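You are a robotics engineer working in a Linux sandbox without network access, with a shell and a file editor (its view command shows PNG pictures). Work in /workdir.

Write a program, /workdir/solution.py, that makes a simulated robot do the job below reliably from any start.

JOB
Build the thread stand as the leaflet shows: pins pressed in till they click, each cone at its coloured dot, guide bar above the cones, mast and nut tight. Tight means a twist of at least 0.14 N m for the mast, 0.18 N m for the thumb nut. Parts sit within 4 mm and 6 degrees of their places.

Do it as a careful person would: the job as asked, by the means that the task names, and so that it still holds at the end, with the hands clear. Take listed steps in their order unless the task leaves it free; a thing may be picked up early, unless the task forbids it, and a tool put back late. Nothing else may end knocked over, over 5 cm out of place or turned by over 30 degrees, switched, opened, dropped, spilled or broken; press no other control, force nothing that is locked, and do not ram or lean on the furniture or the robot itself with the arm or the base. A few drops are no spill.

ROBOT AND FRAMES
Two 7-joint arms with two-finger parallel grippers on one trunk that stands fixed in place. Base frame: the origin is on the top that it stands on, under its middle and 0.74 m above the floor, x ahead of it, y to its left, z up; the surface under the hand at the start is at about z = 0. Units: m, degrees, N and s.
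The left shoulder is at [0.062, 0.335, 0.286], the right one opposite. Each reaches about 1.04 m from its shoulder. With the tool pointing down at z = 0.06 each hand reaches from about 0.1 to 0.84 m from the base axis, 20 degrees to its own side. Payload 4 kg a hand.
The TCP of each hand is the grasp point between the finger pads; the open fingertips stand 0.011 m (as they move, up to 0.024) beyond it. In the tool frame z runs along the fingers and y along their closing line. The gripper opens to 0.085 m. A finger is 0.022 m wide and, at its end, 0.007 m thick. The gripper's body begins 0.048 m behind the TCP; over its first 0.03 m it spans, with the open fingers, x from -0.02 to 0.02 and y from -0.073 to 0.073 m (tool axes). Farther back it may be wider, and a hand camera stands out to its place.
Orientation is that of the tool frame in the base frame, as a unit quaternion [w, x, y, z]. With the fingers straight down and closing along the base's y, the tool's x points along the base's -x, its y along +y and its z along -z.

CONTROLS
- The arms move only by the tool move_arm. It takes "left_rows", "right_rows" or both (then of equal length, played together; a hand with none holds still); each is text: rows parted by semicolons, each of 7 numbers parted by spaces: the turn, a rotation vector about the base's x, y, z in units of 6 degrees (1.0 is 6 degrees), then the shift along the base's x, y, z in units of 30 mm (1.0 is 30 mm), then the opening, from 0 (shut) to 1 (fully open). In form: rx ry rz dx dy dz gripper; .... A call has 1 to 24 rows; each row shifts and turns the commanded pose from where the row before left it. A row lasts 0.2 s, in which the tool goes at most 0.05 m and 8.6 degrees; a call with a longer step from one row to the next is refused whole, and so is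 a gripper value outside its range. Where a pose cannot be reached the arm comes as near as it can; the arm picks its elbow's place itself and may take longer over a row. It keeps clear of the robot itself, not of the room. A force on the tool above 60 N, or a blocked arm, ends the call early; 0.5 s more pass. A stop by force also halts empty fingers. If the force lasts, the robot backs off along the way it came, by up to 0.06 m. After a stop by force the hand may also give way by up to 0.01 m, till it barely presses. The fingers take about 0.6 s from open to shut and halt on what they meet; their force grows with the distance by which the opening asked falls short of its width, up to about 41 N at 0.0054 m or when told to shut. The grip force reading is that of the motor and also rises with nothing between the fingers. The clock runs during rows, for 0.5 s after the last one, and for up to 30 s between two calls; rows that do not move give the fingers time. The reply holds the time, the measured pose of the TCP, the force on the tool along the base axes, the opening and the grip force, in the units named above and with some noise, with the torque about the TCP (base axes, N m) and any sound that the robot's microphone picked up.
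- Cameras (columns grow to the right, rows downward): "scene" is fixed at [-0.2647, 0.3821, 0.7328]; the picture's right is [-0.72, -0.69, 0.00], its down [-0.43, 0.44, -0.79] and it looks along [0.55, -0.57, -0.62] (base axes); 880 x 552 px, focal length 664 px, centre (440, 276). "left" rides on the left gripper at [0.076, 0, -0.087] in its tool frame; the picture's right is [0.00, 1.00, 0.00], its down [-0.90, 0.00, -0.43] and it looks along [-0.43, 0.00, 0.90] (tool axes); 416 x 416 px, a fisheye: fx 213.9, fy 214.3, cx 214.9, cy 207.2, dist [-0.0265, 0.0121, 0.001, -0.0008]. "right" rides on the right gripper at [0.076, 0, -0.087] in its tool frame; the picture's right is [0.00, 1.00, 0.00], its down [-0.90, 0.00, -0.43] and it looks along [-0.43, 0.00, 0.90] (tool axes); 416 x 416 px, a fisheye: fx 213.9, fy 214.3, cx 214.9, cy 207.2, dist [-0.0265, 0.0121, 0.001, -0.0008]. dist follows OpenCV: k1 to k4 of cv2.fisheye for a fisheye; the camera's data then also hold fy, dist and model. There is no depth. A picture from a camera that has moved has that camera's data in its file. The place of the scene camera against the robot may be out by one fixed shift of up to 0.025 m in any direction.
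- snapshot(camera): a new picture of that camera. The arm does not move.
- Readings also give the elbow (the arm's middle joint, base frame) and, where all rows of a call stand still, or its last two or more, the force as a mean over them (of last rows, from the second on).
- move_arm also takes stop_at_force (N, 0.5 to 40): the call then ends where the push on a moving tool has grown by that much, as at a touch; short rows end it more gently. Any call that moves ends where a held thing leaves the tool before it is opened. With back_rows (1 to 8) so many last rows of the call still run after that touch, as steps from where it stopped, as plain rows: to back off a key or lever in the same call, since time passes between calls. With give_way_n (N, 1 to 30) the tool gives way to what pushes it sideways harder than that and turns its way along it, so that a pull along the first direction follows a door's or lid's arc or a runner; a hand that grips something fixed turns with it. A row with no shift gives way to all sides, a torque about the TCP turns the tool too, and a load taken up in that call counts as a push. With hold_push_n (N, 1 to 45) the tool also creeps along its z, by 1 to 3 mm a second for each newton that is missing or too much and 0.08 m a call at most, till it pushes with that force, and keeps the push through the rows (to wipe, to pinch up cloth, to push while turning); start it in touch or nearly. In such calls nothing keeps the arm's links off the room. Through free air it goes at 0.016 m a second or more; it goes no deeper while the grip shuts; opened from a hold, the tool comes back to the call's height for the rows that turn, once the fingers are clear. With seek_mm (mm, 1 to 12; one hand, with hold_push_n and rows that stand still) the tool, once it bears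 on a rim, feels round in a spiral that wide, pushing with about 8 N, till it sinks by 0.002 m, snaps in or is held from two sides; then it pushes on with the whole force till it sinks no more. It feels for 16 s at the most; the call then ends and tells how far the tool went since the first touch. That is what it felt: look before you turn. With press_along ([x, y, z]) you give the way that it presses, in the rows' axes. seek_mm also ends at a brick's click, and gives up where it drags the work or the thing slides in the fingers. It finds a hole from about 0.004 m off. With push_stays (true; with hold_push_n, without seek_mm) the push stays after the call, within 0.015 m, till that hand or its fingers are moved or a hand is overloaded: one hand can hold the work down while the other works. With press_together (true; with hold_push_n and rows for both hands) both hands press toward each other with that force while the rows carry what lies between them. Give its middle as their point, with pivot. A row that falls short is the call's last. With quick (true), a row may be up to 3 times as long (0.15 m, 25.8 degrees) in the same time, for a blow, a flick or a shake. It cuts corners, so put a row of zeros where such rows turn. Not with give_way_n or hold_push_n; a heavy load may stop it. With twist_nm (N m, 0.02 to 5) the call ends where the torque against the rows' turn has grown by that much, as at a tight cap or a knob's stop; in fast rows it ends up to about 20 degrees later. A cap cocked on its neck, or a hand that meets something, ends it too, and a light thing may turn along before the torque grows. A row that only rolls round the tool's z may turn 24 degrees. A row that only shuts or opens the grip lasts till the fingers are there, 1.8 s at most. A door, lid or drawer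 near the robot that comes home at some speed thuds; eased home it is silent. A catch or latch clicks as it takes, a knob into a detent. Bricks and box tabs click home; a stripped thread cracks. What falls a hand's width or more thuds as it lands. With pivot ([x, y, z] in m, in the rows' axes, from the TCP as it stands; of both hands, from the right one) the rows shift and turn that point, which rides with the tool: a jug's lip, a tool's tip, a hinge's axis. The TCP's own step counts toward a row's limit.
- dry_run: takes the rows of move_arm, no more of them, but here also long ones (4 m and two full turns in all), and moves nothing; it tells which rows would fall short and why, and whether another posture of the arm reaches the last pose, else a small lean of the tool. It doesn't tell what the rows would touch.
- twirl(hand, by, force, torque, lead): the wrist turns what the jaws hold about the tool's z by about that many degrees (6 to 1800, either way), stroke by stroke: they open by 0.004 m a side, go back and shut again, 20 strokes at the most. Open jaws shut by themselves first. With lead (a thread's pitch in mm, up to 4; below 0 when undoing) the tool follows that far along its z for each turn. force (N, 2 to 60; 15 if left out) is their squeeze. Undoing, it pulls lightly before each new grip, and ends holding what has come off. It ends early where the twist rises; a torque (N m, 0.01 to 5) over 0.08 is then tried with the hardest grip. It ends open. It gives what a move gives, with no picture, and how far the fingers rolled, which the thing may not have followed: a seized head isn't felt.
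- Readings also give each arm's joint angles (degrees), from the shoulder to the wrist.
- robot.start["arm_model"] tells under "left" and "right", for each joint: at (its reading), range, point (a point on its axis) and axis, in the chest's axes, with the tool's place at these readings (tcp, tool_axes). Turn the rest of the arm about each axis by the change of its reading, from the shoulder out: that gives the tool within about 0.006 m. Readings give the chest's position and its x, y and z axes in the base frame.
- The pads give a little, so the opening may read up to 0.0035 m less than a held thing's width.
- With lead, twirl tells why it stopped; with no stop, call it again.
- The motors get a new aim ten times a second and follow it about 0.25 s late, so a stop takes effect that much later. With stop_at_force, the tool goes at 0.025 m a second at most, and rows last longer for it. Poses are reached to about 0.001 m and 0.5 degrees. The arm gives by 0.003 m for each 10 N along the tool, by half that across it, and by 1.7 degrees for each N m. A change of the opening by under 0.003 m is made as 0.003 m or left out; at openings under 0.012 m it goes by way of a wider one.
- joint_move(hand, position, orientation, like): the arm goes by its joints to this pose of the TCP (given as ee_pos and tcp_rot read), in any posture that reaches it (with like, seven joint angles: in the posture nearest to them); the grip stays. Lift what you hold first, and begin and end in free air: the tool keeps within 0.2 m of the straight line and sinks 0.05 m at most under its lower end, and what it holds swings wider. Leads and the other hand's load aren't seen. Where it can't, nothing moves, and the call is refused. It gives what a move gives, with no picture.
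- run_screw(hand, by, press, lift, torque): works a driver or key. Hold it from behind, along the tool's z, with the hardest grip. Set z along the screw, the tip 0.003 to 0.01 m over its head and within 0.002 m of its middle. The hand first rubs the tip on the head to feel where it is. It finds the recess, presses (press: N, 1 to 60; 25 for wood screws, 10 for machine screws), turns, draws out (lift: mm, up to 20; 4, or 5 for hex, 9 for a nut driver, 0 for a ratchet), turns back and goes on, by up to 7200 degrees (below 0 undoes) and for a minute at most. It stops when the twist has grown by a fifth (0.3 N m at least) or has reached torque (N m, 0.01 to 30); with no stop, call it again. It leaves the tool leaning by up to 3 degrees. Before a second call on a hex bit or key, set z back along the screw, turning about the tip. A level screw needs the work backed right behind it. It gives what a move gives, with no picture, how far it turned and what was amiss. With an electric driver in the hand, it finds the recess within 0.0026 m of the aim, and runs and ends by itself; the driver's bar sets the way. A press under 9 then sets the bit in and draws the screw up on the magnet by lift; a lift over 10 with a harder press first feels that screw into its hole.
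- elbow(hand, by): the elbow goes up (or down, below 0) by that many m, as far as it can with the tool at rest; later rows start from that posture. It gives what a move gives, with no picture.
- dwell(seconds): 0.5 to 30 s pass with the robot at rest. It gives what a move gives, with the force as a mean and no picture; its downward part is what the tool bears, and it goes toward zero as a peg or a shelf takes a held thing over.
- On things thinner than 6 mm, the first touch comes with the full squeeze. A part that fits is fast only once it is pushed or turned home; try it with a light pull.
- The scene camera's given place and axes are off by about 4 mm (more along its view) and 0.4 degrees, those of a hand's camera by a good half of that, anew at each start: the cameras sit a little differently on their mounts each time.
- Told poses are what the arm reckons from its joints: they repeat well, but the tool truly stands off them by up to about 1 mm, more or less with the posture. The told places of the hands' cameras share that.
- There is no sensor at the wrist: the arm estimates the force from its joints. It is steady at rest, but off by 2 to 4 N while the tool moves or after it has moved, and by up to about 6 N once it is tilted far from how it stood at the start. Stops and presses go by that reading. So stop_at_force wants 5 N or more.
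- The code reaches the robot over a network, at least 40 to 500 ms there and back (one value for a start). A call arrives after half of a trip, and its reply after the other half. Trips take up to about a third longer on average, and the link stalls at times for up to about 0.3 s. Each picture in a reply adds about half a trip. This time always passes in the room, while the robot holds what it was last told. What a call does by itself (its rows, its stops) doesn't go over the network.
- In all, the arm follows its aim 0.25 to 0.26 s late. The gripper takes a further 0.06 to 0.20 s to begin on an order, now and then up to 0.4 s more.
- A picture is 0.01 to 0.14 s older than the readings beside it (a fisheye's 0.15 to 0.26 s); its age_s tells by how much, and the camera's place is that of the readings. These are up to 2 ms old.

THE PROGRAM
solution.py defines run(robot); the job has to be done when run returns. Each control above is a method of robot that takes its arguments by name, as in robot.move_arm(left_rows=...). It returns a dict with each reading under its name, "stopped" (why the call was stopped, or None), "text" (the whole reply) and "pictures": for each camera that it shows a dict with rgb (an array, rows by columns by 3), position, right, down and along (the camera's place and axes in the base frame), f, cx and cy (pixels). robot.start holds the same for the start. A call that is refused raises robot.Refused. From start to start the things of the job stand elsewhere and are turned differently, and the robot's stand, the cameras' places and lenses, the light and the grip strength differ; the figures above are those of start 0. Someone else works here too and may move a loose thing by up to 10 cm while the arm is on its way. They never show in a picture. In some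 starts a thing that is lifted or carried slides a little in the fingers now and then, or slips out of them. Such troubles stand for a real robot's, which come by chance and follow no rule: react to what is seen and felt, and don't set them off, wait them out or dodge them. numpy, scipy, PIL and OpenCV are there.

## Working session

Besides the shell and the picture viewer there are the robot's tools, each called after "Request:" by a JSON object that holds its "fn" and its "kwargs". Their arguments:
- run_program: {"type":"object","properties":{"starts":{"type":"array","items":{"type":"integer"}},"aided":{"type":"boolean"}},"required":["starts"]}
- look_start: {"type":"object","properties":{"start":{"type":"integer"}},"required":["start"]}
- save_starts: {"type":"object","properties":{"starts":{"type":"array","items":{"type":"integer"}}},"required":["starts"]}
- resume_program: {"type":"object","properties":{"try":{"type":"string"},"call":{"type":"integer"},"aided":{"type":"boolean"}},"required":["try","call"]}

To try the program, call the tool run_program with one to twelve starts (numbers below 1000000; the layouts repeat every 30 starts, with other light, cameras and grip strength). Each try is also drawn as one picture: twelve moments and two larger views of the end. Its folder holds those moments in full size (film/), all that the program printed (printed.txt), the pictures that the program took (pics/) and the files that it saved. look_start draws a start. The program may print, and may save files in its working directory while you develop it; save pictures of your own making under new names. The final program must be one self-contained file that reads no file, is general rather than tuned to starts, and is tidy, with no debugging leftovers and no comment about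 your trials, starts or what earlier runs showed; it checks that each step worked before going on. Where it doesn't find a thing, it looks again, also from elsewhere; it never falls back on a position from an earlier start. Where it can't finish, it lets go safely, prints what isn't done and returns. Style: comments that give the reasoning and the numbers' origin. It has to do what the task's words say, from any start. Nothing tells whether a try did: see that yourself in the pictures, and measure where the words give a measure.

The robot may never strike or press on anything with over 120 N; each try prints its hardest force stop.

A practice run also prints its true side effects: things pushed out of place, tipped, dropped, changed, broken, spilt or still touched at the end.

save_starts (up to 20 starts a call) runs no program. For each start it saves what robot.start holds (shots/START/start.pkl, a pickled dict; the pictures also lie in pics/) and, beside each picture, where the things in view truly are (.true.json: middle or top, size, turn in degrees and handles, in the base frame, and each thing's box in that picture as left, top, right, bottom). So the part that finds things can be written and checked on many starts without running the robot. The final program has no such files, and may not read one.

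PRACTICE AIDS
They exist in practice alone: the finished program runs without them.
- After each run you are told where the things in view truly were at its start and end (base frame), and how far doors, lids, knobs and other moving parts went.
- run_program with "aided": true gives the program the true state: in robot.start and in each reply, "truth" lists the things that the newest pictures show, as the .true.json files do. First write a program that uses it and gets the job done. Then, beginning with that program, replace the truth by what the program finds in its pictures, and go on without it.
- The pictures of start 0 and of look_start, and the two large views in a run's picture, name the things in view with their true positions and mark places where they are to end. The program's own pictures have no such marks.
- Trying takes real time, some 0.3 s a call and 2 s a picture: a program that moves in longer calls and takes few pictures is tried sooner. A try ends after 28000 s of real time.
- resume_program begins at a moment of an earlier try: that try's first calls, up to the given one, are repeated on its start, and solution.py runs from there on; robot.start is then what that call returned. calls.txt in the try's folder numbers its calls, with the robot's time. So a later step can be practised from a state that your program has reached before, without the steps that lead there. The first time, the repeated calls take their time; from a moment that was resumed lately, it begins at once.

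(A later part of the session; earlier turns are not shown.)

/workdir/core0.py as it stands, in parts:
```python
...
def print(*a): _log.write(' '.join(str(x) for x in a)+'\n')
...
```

View /workdir/v/a.png

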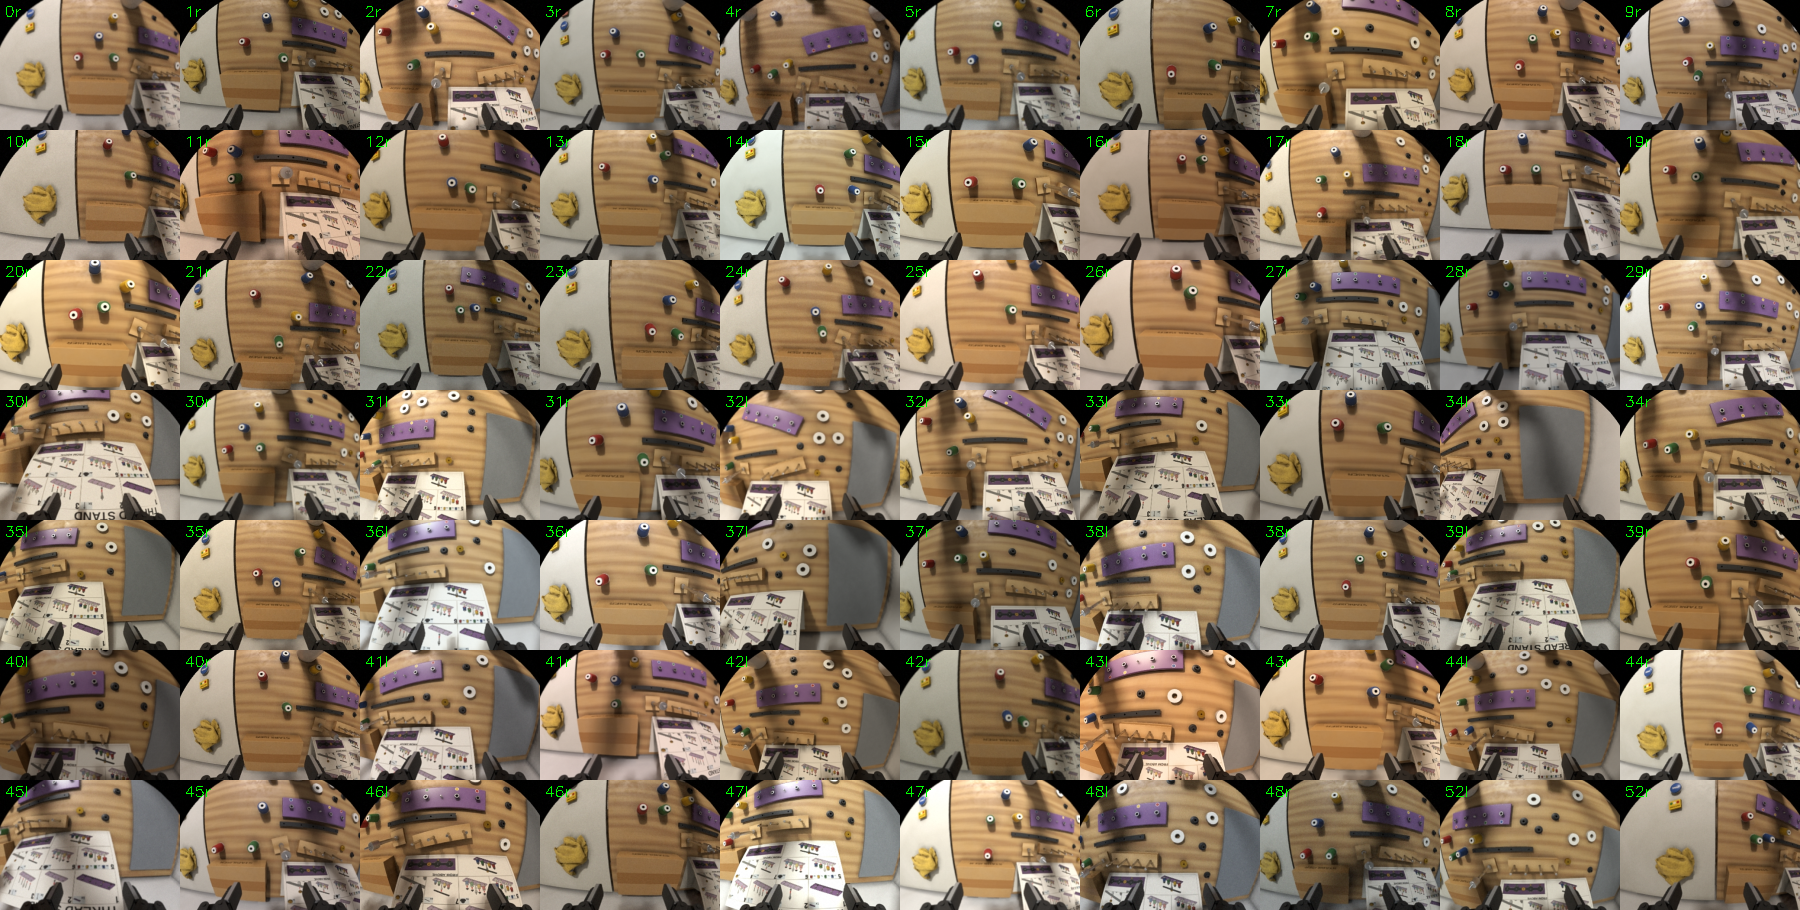

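```bash
mkdir -p /workdir/src && cd /workdir/src && cat > a_head.py <<'E'
"""Builds the thread stand in the leaflet's order: mast, pins, seats, cones, caps, bar, nut.

Everything is found with the two hand cameras, which are first calibrated on the base's dots.
Lengths are in metres, angles in degrees, forces in newtons.
"""
import itertools
from dataclasses import dataclass

import cv2
import numpy as np
from scipy.optimize import least_squares
from scipy.spatial.transform import Rotation

UP = np.array([0.0, 0.0, 1.0])
HANDS = ('left', 'right')


class Trouble(Exception):
    """A step did not work; the caller looks again and retries, or gives up."""
E
cat > b_geom.py <<'E'
# ---------------------------------------------------------------- geometry

def turn(axis, degrees):
    """Rotation matrices about 'x', 'y' or 'z' for an angle or an array of angles."""
    angle = np.radians(np.asarray(degrees, float))
    i, j = {'x': (1, 2), 'y': (2, 0), 'z': (0, 1)}[axis]
    out = np.zeros(angle.shape + (3, 3)) + np.eye(3)
    out[..., i, i] = out[..., j, j] = np.cos(angle)
    out[..., j, i] = np.sin(angle)
    out[..., i, j] = -np.sin(angle)
    return out


def wrap(degrees, period=360.0):
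    return (degrees + period / 2) % period - period / 2


def norm(vectors):
    return np.linalg.norm(vectors, axis=-1)


def unit(vectors):
    return vectors / np.maximum(norm(vectors), 1e-12)[..., None]


def frame_along(axis):
    """Some frame whose z is the given direction."""
    z = unit(np.asarray(axis, float))
    x = unit(np.cross([0, 1, 0] if abs(z[1]) < 0.9 else [1, 0, 0], z))
    return np.column_stack([x, np.cross(z, x), z])


def tool_frame(yaw, tilt=0.0):
    """Fingers down, camera toward -x; then leant by tilt (camera on top) and turned by yaw."""
    return turn('z', yaw) @ turn('y', tilt) @ np.diag([-1.0, 1.0, -1.0])


@dataclass
class Solid:
    """An obstacle: a box, or a cylinder about its frame's z."""
    centre: np.ndarray
    half: tuple
    frame: np.ndarray
    round: bool = False

    def distance(self, points):
        local = np.abs((points - self.centre) @ self.frame)
        if self.round:
            over = np.stack([np.hypot(local[..., 0], local[..., 1]), local[..., 2]], -1)
        else:
            over = local
        over = over - self.half
        return norm(np.maximum(over, 0)) + np.minimum(over.max(-1), 0)


def box(centre, half, frame=np.eye(3)):
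    return Solid(np.asarray(centre, float), tuple(half), frame)


def rod(start, end, radius):
    start, end = np.asarray(start, float), np.asarray(end, float)
    return Solid((start + end) / 2, (radius, norm(end - start) / 2), frame_along(end - start), True)


def clearance(centres, radii, solids):
    """Least gap between sets of balls (centres: ... x balls x 3) and the solids, up to 0.1 m."""
    gap = np.full(centres.shape[:-2], 0.1)
    low, high = centres.reshape(-1, 3).min(0), centres.reshape(-1, 3).max(0)
    for solid in solids:
        apart = norm(solid.centre - np.clip(solid.centre, low, high))
        if apart < norm(solid.half) + radii.max() + 0.1:
            gap = np.minimum(gap, (solid.distance(centres) - radii).min(-1))
    return gap


# ---------------------------------------------------------------- the robot's shape

# Link lengths and joint ranges as robot.start['arm_model'] gives them. The links' small sideways
# offsets are left out, which costs up to 15 mm: good enough to choose postures and to keep the
# arm's links clear, while the hand's own clearance is always worked out from its exact pose.
SIDE = {'left': 1, 'right': -1}
UPPER_ARM, FOREARM, WRIST_TO_TCP = 0.4208, 0.3143, 0.3095
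JOINT_LOW = np.array([-175, -126, -175, 2, -175, -117, -175.0])
JOINT_HIGH = np.array([175, 126, 175, 145, 175, 117, 175.0])
FULL_OPENING = 0.085
FINGER_HALF_WIDTH = 0.011


def shoulder(hand):
    return np.array([0.06, 0.33 * SIDE[hand], 0.2858])


def forward(hand, joints):
    """Elbow, wrist, TCP and tool frame for joint angles (... x 7)."""
    q = np.moveaxis(np.asarray(joints, float), -1, 0)
    side = SIDE[hand]
    frame = turn('z', -side * q[0]) @ turn('y', q[1])
    elbow = shoulder(hand) + UPPER_ARM * frame[..., 2]
    frame = frame @ turn('z', side * q[2]) @ turn('y', q[3])
    wrist = elbow + FOREARM * frame[..., 2]
    frame = frame @ turn('z', side * q[4]) @ turn('y', q[5]) @ turn('z', side * q[6] + 180)
    return elbow, wrist, wrist + WRIST_TO_TCP * frame[..., 2], frame


def split_zyz(frame, flip):
    """Angles a, b, c with frame = Rz(a) Ry(b) Rz(c); flip picks the solution with b < 0."""
    first = np.degrees(np.arctan2(frame[..., 1, 2], frame[..., 0, 2]))
    bend = np.degrees(np.arccos(np.clip(frame[..., 2, 2], -1, 1)))
    last = np.degrees(np.arctan2(frame[..., 2, 1], -frame[..., 2, 0]))
    return wrap(first + 180 * flip), np.where(flip, -bend, bend), wrap(last + 180 * flip)


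def inverse(hand, tcp, frame, swivel=0.0, flip=False):
    """Joint angles for TCP poses, with the elbow swung by swivel out of its highest place.

    Beyond reach the elbow comes out straight, which lies outside its range.
    """
    reach = tcp - WRIST_TO_TCP * frame[..., 2] - shoulder(hand)
    length = np.clip(norm(reach), 0.15, UPPER_ARM + FOREARM - 1e-5)[..., None]
    along = unit(reach)
    foot = (UPPER_ARM ** 2 - FOREARM ** 2 + length ** 2) / (2 * length)
    rise = unit(UP - along * along[..., 2:])
    swivel = np.radians(swivel)[..., None]
    rise = np.cos(swivel) * rise + np.sin(swivel) * np.cross(along, rise)
    upper = unit(along * foot + rise * np.sqrt(UPPER_ARM ** 2 - foot ** 2))
    fore = unit(along * length - upper * UPPER_ARM)
    hinge = unit(np.cross(upper, fore))
    first = np.stack([np.cross(hinge, upper), hinge, upper], -1)
    a1, q2, a3 = split_zyz(first, first[..., 2, 0] > 0)
    q4 = np.degrees(np.arccos(np.clip((upper * fore).sum(-1), -1, 1)))
    rest = np.swapaxes(first @ turn('y', q4), -1, -2) @ frame @ turn('z', 180)
    a5, q6, a7 = split_zyz(rest, flip)
    side = SIDE[hand]
    return np.stack(np.broadcast_arrays(-side * a1, q2, side * a3, q4, side * a5, q6, side * a7), -1)


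def joint_margin(joints):
    return np.minimum(joints - JOINT_LOW, JOINT_HIGH - joints).min(-1)


def fingertip(width):
    """How far the fingertips stand beyond the TCP: they swing on links 57 mm long."""
    return np.sqrt(0.05715 ** 2 - (width / 2 - 0.0052) ** 2) - 0.0323


def hand_balls(width, closing_to=None):
    """Balls (x, y, z, radius; tool frame) that cover the gripper, its cameras and the wrist.

    The outline is measured in pictures of the gripper, in mm.
    """
    y, z = 500 * width, 1000 * fingertip(width if closing_to is None else closing_to)
    finger = [(x, y + 3.5, z - 4, 4) for x in (-7.5, 0, 7.5)]
    finger += [(x, y + r - 1, z - back, r) for x in (-5, 5) for back, r in ((14, 6), (25, 7))]
    finger += [(0, y + 11, z - 37, 12), (0, y + 18, z - 51, 14)]
    finger += [(x, 30 + 0.5 * y, -57, 15) for x in (-5, 5)]
    finger += [(x, 44 + 0.3 * y, -80, 16) for x in (-5, 5)]
    finger += [(0, 13, -68, 21), (-41, 7, -101, 16), (-41, 7, -114, 16), (55, 28, -153, 24)]
    balls = finger + [(x, -side, back, r) for x, side, back, r in finger]
    balls += [(0, 0, -112, 38), (0, 0, -135, 39), (82, 0, -100, 21), (52, 0, -115, 14)]
    balls += [(55, 0, -153, 24)] + [(0, 0, -back, 46) for back in (170, 205, 240, 275)]
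    return np.array(balls) / 1000


def placed(balls, tcp, frame):
    """Centres of tool-frame balls at the given poses."""
    return tcp[..., None, :] + balls[:, :3] @ np.swapaxes(frame, -1, -2)


def link_balls(hand, joints):
    """Balls along the forearm and the outer half of the upper arm; 60 mm covers the housings."""
    elbow, wrist = (point[..., None, :] for point in forward(hand, joints)[:2])
    upper = shoulder(hand) + np.linspace(0.45, 1, 5)[:, None] * (elbow - shoulder(hand))
    fore = elbow + np.linspace(0.2, 1, 5)[:, None] * (wrist - elbow)
    return np.concatenate([upper, fore], -2), np.full(10, 0.06)


def arm_solids(hand, joints):
    """An arm as an obstacle for the other one."""
    elbow, wrist, tcp, _ = forward(hand, joints)
    return [rod(shoulder(hand), elbow, 0.07), rod(elbow, wrist, 0.07), rod(wrist, tcp, 0.1)]


def trunk_solids():
    """The two arms' pedestals and the camera post between them, as the pictures show them."""
    solids = [rod([0, 0, 0], [0, 0, 0.08], 0.052), rod([0, 0, 0], [0, 0, 0.15], 0.035),
              box([-0.01, 0, 0.14], (0.085, 0.03, 0.018)),
              rod([0.01, 0, 0.15], [-0.25, 0, 0.9], 0.03)]
    for hand in HANDS:
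        x, y, z = shoulder(hand)
        solids += [rod([x, y, 0], [x, y, z], 0.05), box([x - 0.05, y, 0.04], (0.03, 0.04, 0.04)),
                   rod([x, y, z - 0.05], [x, y, z + 0.06], 0.072)]
    return solids
E
cat > /tmp/t1.py <<'E'
exec(open('/workdir/src/a_head.py').read()+open('/workdir/src/b_geom.py').read())
rng=np.random.default_rng(0)
for h in HANDS:
    tcp=rng.uniform([.1,-.4,.05],[.5,.4,.3],(1000,3)); F=tool_frame(rng.uniform(-180,180,1000),rng.uniform(-40,40,1000))
    for fl in (False,True):
        q=inverse(h,tcp,F,rng.uniform(-40,40,1000),fl); ok=joint_margin(q)>0
        e,w,t,f=forward(h,q); print(ok.mean(),abs(t-tcp)[ok].max(),abs(f-F)[ok].max(), abs(q[ok,2]).max())
print(inverse('left',np.array([0.5429, 0.0219, 0.3352]),tool_frame(0)),[fingertip(w) for w in (.085,.048,.008,0)])
for h in HANDS: print(forward(h,[0,-10,0,55,0,80,0])[:3])
E
python3 /tmp/t1.py; cat /workdir/shots/0/pics/000_scene.true.json | head -c 900
```

```text
0.764 3.885780586188048e-16 2.4980018054066022e-15 89.94194018919936
0.669 6.661338147750939e-16 1.790234627208065e-15 89.89121371516747
0.785 7.216449660063518e-16 2.609024107869118e-15 89.72142210360329
0.68 6.661338147750939e-16 1.942890293094024e-15 89.81134769215043
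[ 32.53870195  38.11772571   0.          46.80083068   0.
  95.08144361 147.46129805] [np.float64(0.010999336022622791), np.float64(0.021669273665670168), np.float64(0.024837400185867747), np.float64(0.024612937896404535)]
(array([-0.01307115,  0.33      ,  0.7002071 ]), array([0.20917251, 0.33      , 0.92245076]), array([0.46270007, 0.33      , 0.74492886]))
(array([-0.01307115, -0.33      ,  0.7002071 ]), array([ 0.20917251, -0.33      ,  0.92245076]), array([ 0.46270007, -0.33      ,  0.74492886]))
{"time_s": 0.0, "things": [{"name": "thread stand base", "centre": [0.245, -0.135, 0.015], "size": [0.31, 0.085, 0.03], "yaw": -90.0, "tilt": 0, "foot_top_z": [0.0, 0.03], "box": [332, 286, 512, 421]}, {"name": "cone seat", "centre": [0.364, 0.034, 0.007], "size": [0.048, 0.046, 0.013], "yaw": 3.0, "tilt": 0, "foot_top_z": [0.0, 0.013], "box": [274, 353, 308, 382]}, {"name": "thread cone", "centre": [0.368, -0.571, 0.031], "size": [0.042, 0.04, 0.062], "yaw": 122.0, "tilt": 0, "foot_top_z": [0.0, 0.062], "box": [524, 179, 546, 215]}, {"name": "spool cap", "centre": [0.162, -0.007, 0.008], "size": [0.032, 0.032, 0.016], "yaw": -55.0, "tilt": 0, "foot_top_z": [0.0, 0.016], "box": [395, 416, 419, 438]}, {"name": "cone seat", "centre": [0.362, 0.188, 0.007], "size": [0.048, 0.046, 0.013], "yaw": 100.0, "tilt": 0, "foot_top_z": [0.0, 0.013], "box": [179, 413, 218, 447]}, {"name": "thread cone
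```

```bash
cd /workdir/src && cat > c_view.py <<'E'
# ---------------------------------------------------------------- pictures

class View:
    """One picture of a hand's fisheye camera, with the pose and opening of that hand."""

    def __init__(self, picture, tcp, tool, width, mount):
        self.rgb = picture['rgb']
        self.tcp, self.tool, self.width = tcp, tool, width
        self.focal = np.array([picture['f'], picture['fy']])
        self.middle = np.array([picture['cx'], picture['cy']])
        self.dist = np.asarray(picture['dist'])
        self.told_place = np.asarray(picture['position'], float)
        axes = np.column_stack([picture['right'], picture['down'], picture['along']])
        self.told_axes = Rotation.from_matrix(axes).as_matrix()
        self.set_mount(mount)

    def set_mount(self, mount):
        """Corrects the told camera pose by a shift and a rotation vector in the camera's axes."""
        self.place = self.told_place + self.told_axes @ mount[:3]
        self.axes = self.told_axes @ Rotation.from_rotvec(mount[3:]).as_matrix()

    def stretch(self, angle):
        square, k = angle * angle, self.dist
        return 1 + square * (k[0] + square * (k[1] + square * (k[2] + square * k[3])))

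    def project(self, points):
        local = (points - self.place) @ self.axes
        off_axis = np.maximum(np.hypot(local[..., 0], local[..., 1]), 1e-9)
        angle = np.minimum(np.arctan2(off_axis, local[..., 2]), 1.5)
        scale = angle * self.stretch(angle) / off_axis
        return local[..., :2] * scale[..., None] * self.focal + self.middle

    def ray(self, pixels):
        flat = (np.asarray(pixels, float) - self.middle) / self.focal
        angle = radius = np.maximum(norm(flat), 1e-9)
        for _ in range(5):
            angle = radius / self.stretch(angle)
        sideways = flat * (np.sin(angle) / radius)[..., None]
        return np.concatenate([sideways, np.cos(angle)[..., None]], -1) @ self.axes.T

    def meet(self, pixels, height):
        """Where the pixels' rays meet the level at that height."""
        rays = self.ray(pixels)
        return self.place + rays * ((height - self.place[2]) / rays[..., 2])[..., None]
E
cat > e_arm.py <<'E'
# ---------------------------------------------------------------- one arm

ROW_SHIFT, ROW_TURN = 0.03, 6.0      # the units of move_arm's rows
MOST_ROWS = 24
PARKED = np.array([0, -10, 0, 55, 0, 80, 0.0])   # whole forearm and hand above 0.7 m


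class Dropped(Trouble):
    """The held part left the fingers."""


class Arm:
    """Keeps one arm's readings and its commanded pose, from which move_arm's rows count."""

    def __init__(self, robot, name):
        self.robot, self.name = robot, name
        self.mount = np.zeros(6)
        self.read(robot.start if name + '_ee_pos' in robot.start else robot.dwell(seconds=0.5))
        self.opening = min(self.width, FULL_OPENING)
        self.aim_here()

    def read(self, reply):
        w, x, y, z = reply[self.name + '_tcp_rot']
        self.tool = Rotation.from_quat([x, y, z, w]).as_matrix()
        self.tcp = np.array(reply[self.name + '_ee_pos'], float)
        self.joints = np.array(reply[self.name + '_joint angles'], float)
        self.force = np.array(reply[self.name + '_wrist_force'], float)
        self.width = reply[self.name + '_width']
        self.stopped, self.text = reply.get('stopped') or '', reply.get('text', '')

    def aim_here(self):
        self.aim, self.aim_tool = self.tcp.copy(), self.tool.copy()

    def call(self, control, **arguments):
        self.read(getattr(self.robot, control)(**arguments))
        if self.stopped:
            self.aim_here()
        if 'left the tool' in self.stopped:
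            raise Dropped('the part slipped out of the fingers')

    def row(self, shift=(0, 0, 0), rotation=(0, 0, 0)):
        numbers = [*np.divide(rotation, ROW_TURN), *np.divide(shift, ROW_SHIFT),
                   self.opening / FULL_OPENING]
        return ' '.join(f'{number:.5f}' for number in numbers)

    def rows_to(self, tcp, tool, step):
        rotation = Rotation.from_matrix(tool @ self.aim_tool.T).as_rotvec(degrees=True)
        count = int(max(1, np.ceil(norm(tcp - self.aim) / step), np.ceil(norm(rotation) / 8)))
        return [self.row((tcp - self.aim) / count, rotation / count)] * count

    def play(self, rows, **options):
        self.call('move_arm', **{self.name + '_rows': ';'.join(rows)}, **options)

    def glide(self, tcp, tool=None, step=0.04, **options):
        """Moves in a straight line. False where a touch ended the move early."""
        tcp = np.array(tcp, float)
        tool = self.aim_tool if tool is None else tool
        rows = self.rows_to(tcp, tool, step)
        for first in range(0, len(rows), MOST_ROWS):
            self.play(rows[first:first + MOST_ROWS], **options)
            if self.stopped:
                return False
        self.aim, self.aim_tool = tcp, tool
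        return True

    def go(self, tcp, tool=None, step=0.04):
        """A straight move through free air that has to arrive."""
        for _ in range(3):
            if not self.glide(tcp, tool, step):
                raise Trouble(f'the {self.name} arm was stopped: {self.stopped}')
            if norm(self.tcp - tcp) < 0.003:
                return
            # After a press the commanded pose lies deeper than the hand: start again from here.
            tool = self.aim_tool
            self.aim_here()
        raise Trouble(f'the {self.name} arm does not reach {np.round(tcp, 3)}')

    def can_go(self, tcp, tool=None):
        rows = self.rows_to(np.array(tcp), self.aim_tool if tool is None else tool, 0.04)
        return 'fall short' not in self.robot.dry_run(**{self.name + '_rows': ';'.join(rows)})['text']

    def set_opening(self, opening):
        self.opening = float(np.clip(opening, 0, FULL_OPENING))
        self.play([self.row()])

    def swing(self, joints, tcp=None, tool=None, splits=2):
        """Goes by the joints to that posture; a swing that is refused is made in two halves."""
        if tcp is None:
            tcp, tool = forward(self.name, joints)[2:]
        x, y, z, w = Rotation.from_matrix(tool).as_quat()
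        try:
            self.call('joint_move', hand=self.name, position=tcp.tolist(),
                      orientation=[w, x, y, z], like=np.round(joints, 1).tolist())
        except self.robot.Refused as refusal:
            if not splits:
                raise Trouble(f'the {self.name} arm cannot swing there: {refusal}') from None
            self.swing((self.joints + joints) / 2, splits=splits - 1)
            self.swing(joints, tcp, tool, splits - 1)
        if self.stopped:
            raise Trouble(f'the {self.name} arm was stopped: {self.stopped}')
        self.aim, self.aim_tool = tcp.copy(), tool

    def look(self):
        """A picture at rest: it is up to 0.26 s old, so the arm first stands still for longer."""
        self.call('dwell', seconds=0.5)
        picture = self.robot.snapshot(camera=self.name)['pictures'][self.name]
        return View(picture, self.tcp, self.tool, self.width, self.mount)
E
cat > z_dev.py <<'E'
import pickle, time, traceback
_log = open('log.txt', 'w', buffering=1)
_pics = []
def dbg(*a):
    _log.write(' '.join(str(np.round(x, 4)) if isinstance(x, (np.ndarray, float)) else str(x) for x in a) + '\n')
class Recorder:
    def __init__(s, robot):
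        s._r = robot; s.start = robot.start; s.Refused = robot.Refused; s.n = 0; s.last = robot.start; s.truth = robot.start.get('truth'); s.tag = ''; s.t0 = time.time()
    def __getattr__(s, name):
        f = getattr(s._r, name)
        def call(**kw):
            s.n += 1
            show = {k: (f"{v.count(';') + 1}x[{v.split(';')[0]}]" if k.endswith('rows') else np.round(v, 4).tolist() if isinstance(v, list) else v) for k, v in kw.items()}
            try: r = f(**kw)
            except s.Refused as e:
                dbg(f'  #{s.n} {name} {show} REFUSED {e}'); raise
            if name == 'snapshot':
                c = kw['camera']; p = dict(r['pictures'][c]); k = len(_pics); _pics.append(1)
                rec = dict(pic=p, hand=c, read={a: b for a, b in s.last.items() if a.startswith(('left', 'right', 'clock'))}, truth=r.get('truth'), tag=s.tag, call=s.n)
                s.truth = r.get('truth')
                pickle.dump(rec, open(f'p{k:03d}.pkl', 'wb')); dbg(f'  #{s.n} snap p{k:03d} {c} {s.tag} real={time.time() - s.t0:.0f}')
            elif name == 'dry_run': dbg(f'  #{s.n} dry {show} {r["text"][:200]}')
            else:
                s.last = r
                h = kw.get('hand') or ('left' if 'left_rows' in kw else 'right' if 'right_rows' in kw else None)
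                if h:
                    extra = [l for l in r['text'].split('\n') if l and not l.startswith(('left_', 'right_', 'chest', 'clock', 'left joints', 'right joints', 'stopped in', 'truth'))]
                    dbg(f'  #{s.n} {name} {show} | t={r["clock"]} p={r[h + "_ee_pos"]} F={r[h + "_wrist_force"]} w={r[h + "_width"]} g={r[h + "_gripper_force"]} J={r[h + "_joint angles"]} stop={r["stopped"]} {extra}'.replace("'", ''))
            return r
        return call
E
cat > /workdir/src/x_survey.py <<'E'
def best_posture(arm, tcp, yaws, tilt=0):
    Y,S,F=[a.ravel() for a in np.meshgrid(yaws,[0,-15,15,-30,30],[False,True],indexing='ij')]
    T=tool_frame(Y,tilt); P=tcp(T)
    q=inverse(arm.name,P,T,S,F)
    cost=np.where(joint_margin(q)>12,0,1e3)+abs(S)*2+abs(Y-yaws[0])+abs(q-arm.joints).max(-1)*.2+ (abs(q[:,4])>90)*200
    i=cost.argmin(); return q[i],P[i],T[i],cost[i]
def run(robot):
    robot=Recorder(robot)
    A={h:Arm(robot,h) for h in HANDS}
    tr={}
    for t in robot.start['truth']: tr.setdefault(t['name'],[]).append(t)
    def park(a):
        q=PARKED.copy(); q[6]=np.clip(a.joints[6],-160,160); a.swing(q)
    def view(a,cam,tag,yaws=(0,15,-15,30,-30,45,-45)):
        q,p,T,c=best_posture(a,lambda T:np.array(cam)-T@np.array([.076,0,-.087]),np.array(yaws))
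        if c>900: dbg('no posture',tag); return
        a.swing(q,p,T); robot.tag=tag; a.look()
    def hover(a,xy,z,tag,yaws=(0,15,-15,30,-30,45,-45)):
        q,p,T,c=best_posture(a,lambda T:np.array([*xy,z])+0*T[:,0],np.array(yaws))
        if c>900: dbg('no posture',tag); return False
        a.swing(q,p+UP*(.3-z),T) if False else None
        q,p2,T,c=best_posture(a,lambda T:np.array([*xy,.3])+0*T[:,0],np.array(yaws))
        a.swing(q,p2,T); a.go(p); robot.tag=tag; a.look(); return True
    def up(a): a.go([*a.aim[:2],.3])
    def calib(a):
        b=np.array(tr['thread stand base'][0]['centre']); b[0]=np.clip(b[0],.22,.3)
        d=b[:2]-shoulder(a.name)[:2]; b[:2]=shoulder(a.name)[:2]+unit(d)*np.clip(norm(d),.3,.6)
        az=np.degrees(np.arctan2(d[1],d[0]))
        s=np.sign(a.joints[6])*SIDE[a.name]
        yaws=az+180-s*np.array([135,45,-45,-135])
        T=tool_frame(yaws[0]); p=np.array([b[0],b[1],.27]); a.swing(inverse(a.name,p,T),p,T)
        for z,ys in ((.27,yaws),(.13,yaws[::-1])):
            a.go([b[0],b[1],z])
            for k,y in enumerate(ys):
                if k: 
                    a.play([a.row(rotation=(0,0,(y-ys[k-1])/4))]*4); a.aim_tool=tool_frame(y)
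                robot.tag=f'cal{z}'; a.look()
        up(a)
    try:
        L,R=A['left'],A['right']
        park(L)
        for cam in [(.30,-.52,.40),(.20,-.15,.40),(.32,-.22,.40)]: view(R,cam,'survey')
        m=tr['mast'][0]['centre']
        if hover(R,m[:2],.225,'mast'): up(R)
        calib(R); park(R)
        for cam in [(.32,.0,.40),(.20,.12,.40),(.34,.22,.40)]: view(L,cam,'survey')
        m=tr['spool pin'][0]['centre']
        if hover(L,m[:2],.145,'pin'):
            L.go([m[0],m[1],.10]); robot.tag='pinlow'; L.look(); L.go([m[0],m[1],.145])
            L.go([m[0],m[1]-.075,.145]); robot.tag='pinmid'; L.look(); up(L)
        calib(L)
    except Exception: dbg(traceback.format_exc())
E
cd /workdir; cat src/a_head.py src/b_geom.py src/c_view.py src/e_arm.py src/z_dev.py src/x_survey.py > solution.py; python3 -c "import ast;ast.parse(open('solution.py').read())"
```

```text
(no output)
```

Request:
{"fn": "run_program", "kwargs": {"starts": [1,2,22], "aided": true}}

```text
start 1: the program ran to its end; ended at 92 s after 58 calls; force stops 0; side effects: ts pin1 is still touched; picture: runs/012_start1/film.png
truly, at the start (base frame, m): thread stand base middle [0.319, -0.148, 0.015], turned -92.0 degrees; cone seat middle [0.188, -0.051, 0.007], turned -6.0 degrees; thread cone middle [0.386, -0.502, 0.031], turned -105.0 degrees; spool cap middle [0.246, 0.165, 0.008], turned -150.0 degrees; cone seat middle [0.17, 0.088, 0.007], turned -108.0 degrees; thread cone middle [0.198, -0.297, 0.031], turned 161.0 degrees; spool cap middle [0.259, 0.048, 0.008], turned 161.0 degrees; cone seat middle [0.124, -0.133, 0.007], turned 103.0 degrees; thread cone middle [0.462, -0.341, 0.031], turned -93.0 degrees; spool cap middle [0.327, 0.16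, 0.008], turned -165.0 degrees; cone seat middle [0.204, -0.138, 0.007], turned -137.0 degrees; thread cone middle [0.287, -0.408, 0.031], turned 20.0 degrees; spool cap middle [0.175, 0.161, 0.008], turned 7.0 degrees; guide bar middle [0.396, -0.206, 0.006], turned 89.0 degrees; mast middle [0.457, -0.268, 0.098], turned 177.0 degrees; spool pin middle [0.458, -0.017, 0.053], turned -178.0 degrees
truly, at the end (base frame, m): thread stand base middle [0.319, -0.148, 0.015], turned -92.0 degrees; cone seat middle [0.188, -0.051, 0.007], turned -6.0 degrees; thread cone middle [0.386, -0.502, 0.031], turned -105.0 degrees; spool cap middle [0.246, 0.165, 0.008], turned -150.0 degrees; cone seat middle [0.17, 0.088, 0.007], turned -108.0 degrees; thread cone middle [0.198, -0.297, 0.031], turned 161.0 degrees; spool cap middle [0.259, 0.048, 0.008], turned 161.0 degrees; cone seat middle [0.124, -0.133, 0.007], turned 103.0 degrees; thread cone middle [0.462, -0.341, 0.031], turned -93.0 degrees; spool cap middle [0.327, 0.16, 0.008], turned -165.0 degrees; cone seat middle [0.204, -0.138, 0.007], turned -137.0 degrees; thread cone middle [0.287, -0.408, 0.031], turned 20.0 degrees; spool cap middle [0.175, 0.161, 0.008], turned 7.0 degrees; guide bar middle [0.396, -0.206, 0.006], turned 89.0 degrees; mast middle [0.457, -0.268, 0.098], turned 177.0 degrees; spool pin middle [0.458, -0.017, 0.053], turned -178.0 degrees

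start 2: the program ran to its end; ended at 95 s after 58 calls; force stops 0; side effects: ts pin1 is still touched; picture: runs/012_start2/film.png
truly, at the start (base frame, m): thread stand base middle [0.213, 0.018, 0.015], turned 64.0 degrees; cone seat middle [0.236, 0.251, 0.007], turned -97.0 degrees; thread cone middle [0.253, -0.409, 0.031], turned -120.0 degrees; spool cap middle [0.467, 0.329, 0.008], turned -134.0 degrees; cone seat middle [0.332, 0.236, 0.007], turned 143.0 degrees; thread cone middle [0.286, -0.188, 0.031], turned -112.0 degrees; spool cap middle [0.422, 0.249, 0.008], turned 20.0 degrees; cone seat middle [0.328, 0.315, 0.007], turned 26.0 degrees; thread cone middle [0.42, -0.27, 0.031], turned 125.0 degrees; spool cap middle [0.166, 0.37, 0.008], turned -9.0 degrees; cone seat middle [0.09, 0.234, 0.007], turned -16.0 degrees; thread cone middle [0.21, -0.227, 0.031], turned -15.0 degrees; spool cap middle [0.365, 0.158, 0.008], turned 54.0 degrees; guide bar middle [0.382, -0.088, 0.006], turned -89.0 degrees; mast middle [0.448, -0.157, 0.098], turned 173.0 degrees; spool pin middle [0.439, 0.153, 0.053], turned -167.0 degrees
truly, at the end (base frame, m): thread stand base middle [0.213, 0.018, 0.015], turned 64.0 degrees; cone seat middle [0.236, 0.251, 0.007], turned -97.0 degrees; thread cone middle [0.253, -0.409, 0.031], turned -120.0 degrees; spool cap middle [0.467, 0.329, 0.008], turned -134.0 degrees; cone seat middle [0.332, 0.236, 0.007], turned 143.0 degrees; thread cone middle [0.286, -0.188, 0.031], turned -112.0 degrees; spool cap middle [0.422, 0.249, 0.008], turned 20.0 degrees; cone seat middle [0.328, 0.315, 0.007], turned 26.0 degrees; thread cone middle [0.42, -0.27, 0.031], turned 125.0 degrees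; spool cap middle [0.166, 0.37, 0.008], turned -9.0 degrees; cone seat middle [0.09, 0.234, 0.007], turned -16.0 degrees; thread cone middle [0.21, -0.227, 0.031], turned -15.0 degrees; spool cap middle [0.365, 0.158, 0.008], turned 54.0 degrees; guide bar middle [0.382, -0.088, 0.006], turned -89.0 degrees; mast middle [0.448, -0.157, 0.098], turned 173.0 degrees; spool pin middle [0.439, 0.153, 0.053], turned -167.0 degrees

start 22: the program ran to its end; ended at 96 s after 58 calls; force stops 0; side effects: ts pin1 is still touched; picture: runs/012_start22/film.png
truly, at the start (base frame, m): thread stand base middle [0.219, -0.282, 0.015], turned 84.0 degrees; cone seat middle [0.305, 0.206, 0.007], turned -176.0 degrees; thread cone middle [0.286, -0.487, 0.031], turned 137.0 degrees; spool cap middle [0.469, 0.238, 0.008], turned -157.0 degrees; cone seat middle [0.137, 0.133, 0.007], turned -56.0 degrees; thread cone middle [0.317, -0.279, 0.031], turned -104.0 degrees; spool cap middle [0.301, -0.025, 0.008], turned -117.0 degrees; cone seat middle [0.329, 0.118, 0.007], turned -96.0 degrees; thread cone middle [0.379, -0.441, 0.031], turned -105.0 degrees; spool cap middle [0.246, 0.04, 0.008], turned -52.0 degrees; cone seat middle [0.179, -0.044, 0.007], turned -42.0 degrees; thread cone middle [0.367, -0.376, 0.031], turned -85.0 degrees; spool cap middle [0.268, -0.08, 0.008], turned -78.0 degrees; guide bar middle [0.373, -0.184, 0.006], turned -92.0 degrees; mast middle [0.445, -0.238, 0.098], turned -172.0 degrees; spool pin middle [0.439, 0.03, 0.053], turned 180.0 degrees
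truly, at the end (base frame, m): thread stand base middle [0.219, -0.282, 0.015], turned 84.0 degrees; cone seat middle [0.305, 0.206, 0.007], turned -176.0 degrees; thread cone middle [0.286, -0.487, 0.031], turned 137.0 degrees; spool cap middle [0.469, 0.238, 0.008], turned -157.0 degrees; cone seat middle [0.137, 0.133, 0.007], turned -56.0 degrees; thread cone middle [0.317, -0.279, 0.031], turned -104.0 degrees; spool cap middle [0.301, -0.025, 0.008], turned -117.0 degrees; cone seat middle [0.329, 0.118, 0.007], turned -96.0 degrees; thread cone middle [0.379, -0.441, 0.031], turned -105.0 degrees; spool cap middle [0.246, 0.04, 0.008], turned -52.0 degrees; cone seat middle [0.179, -0.044, 0.007], turned -42.0 degrees; thread cone middle [0.367, -0.376, 0.031], turned -85.0 degrees; spool cap middle [0.268, -0.08, 0.008], turned -78.0 degrees; guide bar middle [0.373, -0.184, 0.006], turned -92.0 degrees; mast middle [0.445, -0.238, 0.098], turned -172.0 degrees; spool pin middle [0.439, 0.03, 0.053], turned 180.0 degrees
```

```bash
cd /workdir; ls runs; cut -c1-420 runs/011*/log.txt | head -40; tail -n 3 runs/01[123]*/log.txt | cut -c1-300
```

```text
003_start0
004_start0
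005_start0
006_start0
007_start0
008_start0
009_start0
010_start0
012_start1
012_start2
012_start22
==> runs/012_start1/log.txt <==
    raise Trouble(f'the {self.name} arm does not reach {np.round(tcp, 3)}')
<run_path>.Trouble: the left arm does not reach [ 0.458 -0.017  0.1  ]


==> runs/012_start2/log.txt <==
    raise Trouble(f'the {self.name} arm does not reach {np.round(tcp, 3)}')
<run_path>.Trouble: the left arm does not reach [0.439 0.153 0.1  ]


==> runs/012_start22/log.txt <==
    raise Trouble(f'the {self.name} arm does not reach {np.round(tcp, 3)}')
<run_path>.Trouble: the left arm does not reach [0.439 0.03  0.1  ]
cut: 'runs/011*/log.txt': No such file or directory
```

```bash
cd /workdir; cut -c1-380 runs/012_start1/log.txt | grep -v snap | tail -32 | head -24; grep snap runs/012_start1/log.txt | tail -1
```

```text
  #5 joint_move {hand: right, position: [0.276, -0.15, 0.313], orientation: [0.0, 0.0, 1.0, 0.0], like: [39.8, -3.0, -0.0, 108.4, -0.0, 74.6, 140.2]} | t=23.9 p=[0.2759, -0.1506, 0.3134] F=[-0.1, -2.2, -0.4] w=0.0853 g=0.0 J=[37.1, -3.0, -2.2, 108.3, -0.1, 74.7, 140.6] stop=None []
  #8 joint_move {hand: right, position: [0.396, -0.22, 0.313], orientation: [0.0, 0.0, 1.0, 0.0], like: [18.1, 6.8, -0.0, 98.1, -0.0, 75.0, 161.9]} | t=27.3 p=[0.3964, -0.2202, 0.3125] F=[-0.3, -1.6, -0.4] w=0.0853 g=0.1 J=[18.7, 6.9, 1.0, 98.1, -0.2, 75.1, 162.2] stop=None []
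  #11 joint_move {hand: right, position: [0.457, -0.268, 0.3], orientation: [0.0, 0.1305, 0.9914, 0.0], like: [8.9, 13.6, -0.0, 92.1, -0.0, 74.3, 156.1]} | t=30.3 p=[0.4572, -0.2683, 0.2999] F=[0.2, -1.4, 0.4] w=0.0853 g=0.1 J=[7.7, 13.6, -1.2, 92.1, 0.4, 74.2, 156.0] stop=None []
  #12 move_arm {right_rows: 2x[0.00000 0.00000 0.00000 0.00000 0.00000 -1.25000 1.00000]} | t=31.4 p=[0.4571, -0.268, 0.2252] F=[-0.7, -3.1, 0.3] w=0.0853 g=0.1 J=[7.3, 17.7, -1.9, 101.3, 0.7, 61.1, 155.6] stop=None []
  #15 move_arm {right_rows: 2x[0.00000 0.00000 0.00000 0.00000 0.00000 1.25000 1.00000]} | t=34.1 p=[0.4568, -0.2685, 0.3008] F=[-0.2, -2.0, -0.7] w=0.0853 g=0.1 J=[6.7, 13.6, -2.5, 92.0, 0.7, 74.3, 155.6] stop=None []
  #16 joint_move {hand: right, position: [0.3, -0.148, 0.27], orientation: [0.0, 0.0682, 0.9977, 0.0], like: [37.2, 1.9, -0.0, 111.9, -0.0, 66.2, 135.0]} | t=36.3 p=[0.2993, -0.148, 0.27] F=[1.3, -1.8, -0.2] w=0.0853 g=0.1 J=[31.9, 1.9, -5.3, 111.9, 0.2, 66.1, 134.8] stop=None []
  #17 move_arm {right_rows: 1x[0.00000 0.00000 0.00000 0.00000 0.00000 0.00000 1.00000]} | t=37.2 p=[0.2998, -0.1482, 0.2701] F=[1.2, -1.9, -0.2] w=0.0853 g=0.0 J=[31.8, 2.0, -5.2, 111.9, 0.1, 66.2, 135.0] stop=None []
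  #20 move_arm {right_rows: 4x[0.00000 0.00000 -3.75000 0.00000 0.00000 0.00000 1.00000]} | t=41.0 p=[0.3, -0.148, 0.2699] F=[1.8, -0.7, -0.7] w=0.0853 g=0.0 J=[32.9, 2.1, -4.1, 111.7, 0.1, 66.4, 44.8] stop=None []
  #23 move_arm {right_rows: 4x[0.00000 0.00000 -3.75000 0.00000 0.00000 0.00000 1.00000]} | t=44.8 p=[0.3001, -0.1481, 0.2695] F=[0.1, -1.7, 0.0] w=0.0853 g=0.2 J=[34.0, 1.9, -2.9, 112.0, 0.0, 66.1, -44.8] stop=None []
  #26 move_arm {right_rows: 4x[0.00000 0.00000 -3.75000 0.00000 0.00000 0.00000 1.00000]} | t=48.6 p=[0.3002, -0.148, 0.2697] F=[0.8, -1.3, 0.2] w=0.0853 g=0.1 J=[35.1, 1.8, -1.8, 112.0, 0.0, 66.0, -135.1] stop=None []
  #29 move_arm {right_rows: 4x[0.00000 0.00000 0.00000 0.00000 0.00000 -1.16667 1.00000]} | t=51.5 p=[0.3001, -0.1484, 0.1299] F=[0.7, -2.5, -0.2] w=0.0853 g=0.2 J=[41.0, 15.4, 5.1, 127.8, -2.4, 36.8, -132.1] stop=None []
  #32 move_arm {right_rows: 4x[0.00000 0.00000 3.75000 0.00000 0.00000 0.00000 1.00000]} | t=54.9 p=[0.3003, -0.148, 0.13] F=[1.5, -0.8, 0.3] w=0.0853 g=0.0 J=[-9.9, 29.3, -63.0, 126.3, 37.4, 45.7, -85.4] stop=None []
  #35 move_arm {right_rows: 4x[0.00000 0.00000 3.75000 0.00000 0.00000 0.00000 1.00000]} | t=58.3 p=[0.2999, -0.1481, 0.1299] F=[0.5, -1.2, -0.4] w=0.0853 g=0.1 J=[-16.1, 57.7, -94.6, 126.1, 60.7, 74.6, -25.1] stop=None []
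  #38 move_arm {right_rows: 4x[0.00000 0.00000 3.75000 0.00000 0.00000 0.00000 1.00000]} | t=62.0 p=[0.3001, -0.1478, 0.1301] F=[-0.4, -1.0, -0.1] w=0.0853 g=0.1 J=[-11.0, 74.7, -109.1, 126.0, 66.3, 95.6, 53.2] stop=None []
  #41 move_arm {right_rows: 5x[0.00000 0.00000 0.00000 0.00000 0.00000 1.13333 1.00000]} | t=65.4 p=[0.2997, -0.1481, 0.3] F=[-0.3, -1.6, -0.1] w=0.0853 g=0.2 J=[-18.7, 52.3, -118.0, 106.3, 45.3, 100.5, 70.4] stop=None []
  #42 joint_move {hand: right, position: [0.4627, -0.33, 0.7449], orientation: [0.2662, 0.7248, 0.5113, 0.3773], like: [0.0, -10.0, 0.0, 55.0, 0.0, 80.0, 70.4]} | t=71.5 p=[0.4624, -0.3304, 0.7449] F=[0.2, 0.2, -0.9] w=0.0853 g=0.1 J=[-0.2, -10.0, 0.2, 54.9, -0.2, 80.2, 70.7] stop=None []
  #43 joint_move {hand: left, position: [0.396, 0.0, 0.313], orientation: [0.0, 0.0, 1.0, 0.0], like: [44.5, 22.5, 0.0, 77.0, 0.0, 80.5, 135.5]} | t=74.5 p=[0.3958, -0.0, 0.3125] F=[-0.6, 1.0, 0.9] w=0.0853 g=0.1 J=[45.1, 22.4, 1.1, 77.2, -0.4, 80.3, 136.1] stop=None []
  #46 joint_move {hand: left, position: [0.276, 0.12, 0.313], orientation: [0.0, 0.0, 1.0, 0.0], like: [44.2, -0.2, -0.0, 105.7, 0.0, 74.5, 135.8]} | t=78.2 p=[0.2758, 0.1204, 0.3131] F=[-0.1, -0.5, 0.9] w=0.0853 g=0.1 J=[43.0, -0.5, -0.9, 105.9, 0.0, 74.3, 136.1] stop=None []
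  #49 joint_move {hand: left, position: [0.416, 0.22, 0.313], orientation: [0.0, 0.0, 1.0, 0.0], like: [17.2, 9.3, 0.0, 95.1, 0.0, 75.5, 162.8]} | t=81.9 p=[0.4165, 0.2205, 0.3133] F=[-0.6, -0.2, 0.0] w=0.0853 g=0.1 J=[18.0, 9.3, 1.4, 95.1, -0.4, 75.6, 163.5] stop=None []
  #52 joint_move {hand: left, position: [0.458, -0.017, 0.3], orientation: [0.0, 0.0, 1.0, 0.0], like: [41.1, 30.9, 0.0, 66.0, 0.0, 83.2, 138.9]} | t=85.6 p=[0.4582, -0.0178, 0.2998] F=[-0.1, 0.9, -0.6] w=0.0853 g=0.0 J=[40.2, 31.0, -1.5, 65.9, 0.8, 83.1, 138.4] stop=None []
  #53 move_arm {left_rows: 4x[0.00000 0.00000 0.00000 0.00000 0.00000 -1.29167 1.00000]} | t=87.1 p=[0.4582, -0.0168, 0.1446] F=[0.4, 0.3, -0.3] w=0.0853 g=0.0 J=[40.0, 38.0, -1.5, 83.3, 1.1, 58.6, 138.2] stop=None []
  #56 move_arm {left_rows: 2x[0.00000 0.00000 0.00000 0.00000 0.00000 -0.75000 1.00000]} | t=89.7 p=[0.4606, -0.0198, 0.1077] F=[0.2, -1.3, 12.7] w=0.0861 g=0.2 J=[39.3, 40.7, -2.4, 86.2, 1.3, 52.0, 138.2] stop=None []
  #57 move_arm {left_rows: 1x[0.19098 0.09549 0.01910 -0.08667 0.09333 -0.25667 1.00000]} | t=90.6 p=[0.4595, -0.0202, 0.1061] F=[0.5, -3.1, 20.8] w=0.0853 g=0.1 J=[39.2, 40.9, -2.5, 86.1, 1.4, 52.1, 138.1] stop=None []
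  #58 move_arm {left_rows: 1x[0.19098 0.05729 0.01910 -0.05000 0.10667 -0.20333 1.00000]} | t=91.5 p=[0.4593, -0.0209, 0.1054] F=[0.1, -6.4, 28.4] w=0.0848 g=0.0 J=[39.6, 41.2, -2.4, 85.7, 1.6, 52.6, 137.7] stop=None []
  #55 snap p015 left pin real=62
```

View /workdir/runs/012_start1/film.png

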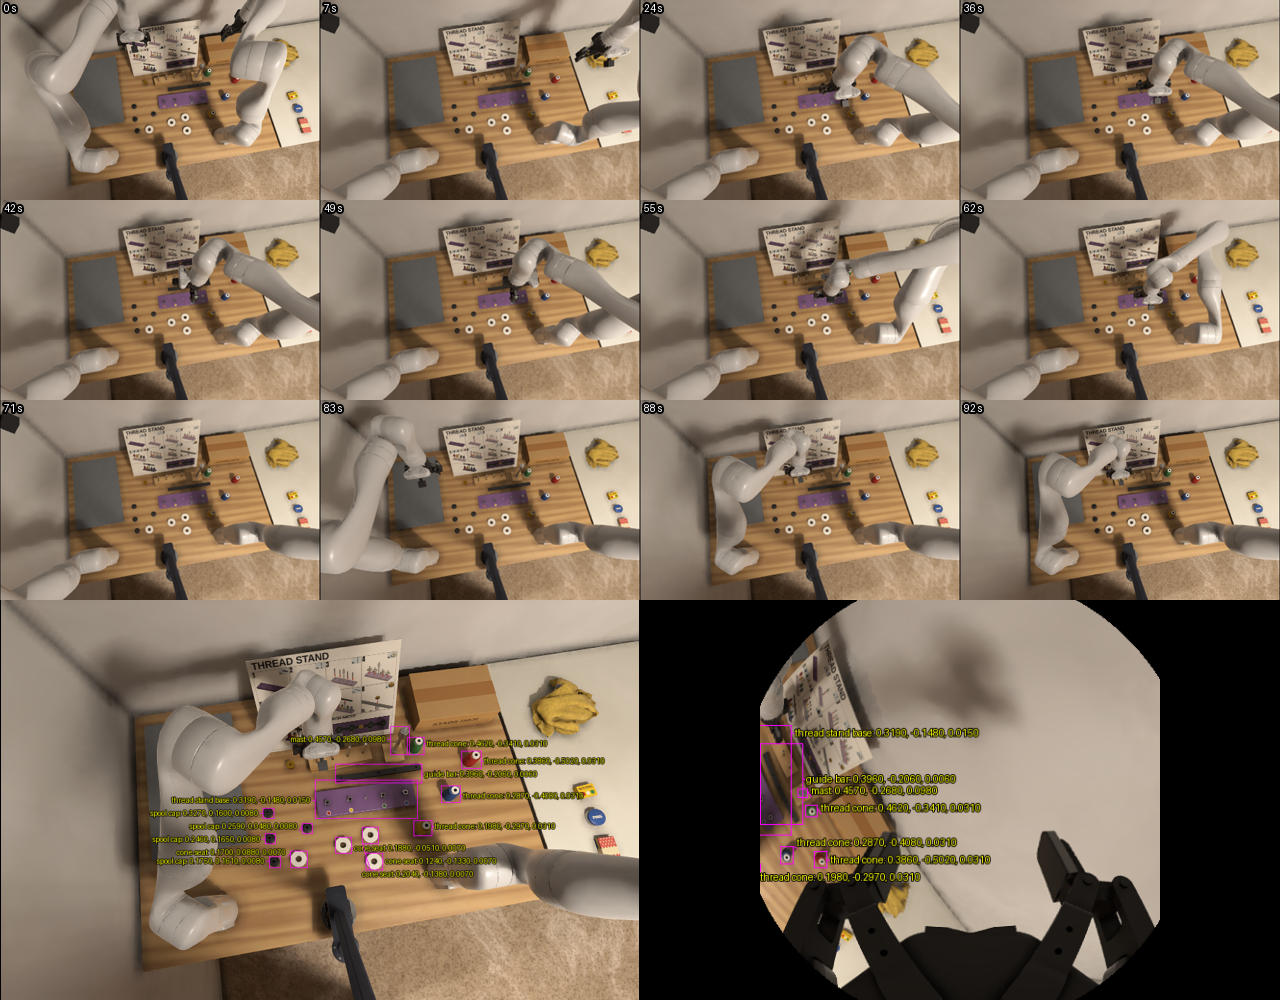

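```bash
cd /workdir; cat > src/x_elbow.py <<'E'
def run(robot):
    R=Arm(robot,'right'); L=Arm(robot,'left')
    q=PARKED.copy(); q[6]=L.joints[6]; L.swing(q)
    R.set_opening(.03)
    def P(h,z,az=-50): return shoulder('right')*[1,1,0]+np.array([h*np.cos(np.radians(az)),h*np.sin(np.radians(az)),z])
    def J(): return str(R.joints.round(0).astype(int).tolist()).replace(' ','')
    for h,tilt,yaw in [(.34,0,130),(.31,0,130),(.29,0,130),(.27,0,130),(.245,0,130),(.29,0,40),(.36,0,-30),(.36,0,-38),(.15,30,-10),(.11,30,-10),(.45,35,130),(.6,30,-10),(.7,0,130)]:
        T=tool_frame(yaw,tilt); p=P(h,.22)
        qs=[inverse('right',p,T,0.,f) for f in (False,True)]; q=min(qs,key=lambda q:abs(q[4]))
        out=[]
        try:
            R.swing(q,p,T); out.append(J())
            R.glide(P(h,.16)); out.append('d'+J())
            R.glide(P(h,.10)); out.append('d'+J())
            R.play([R.row()]*5); out.append('still'+J())
            R.glide(P(h,.09),step=.002); out.append('slow'+J())
            R.glide(P(h,.22)); out.append('up'+J())
        except Exception as e: out.append(str(e))
        dbg(h,tilt,yaw,*out)
E
cat src/a_head.py src/b_geom.py src/c_view.py src/e_arm.py src/z_dev.py src/x_elbow.py > solution.py
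```

```text
(no output)
```

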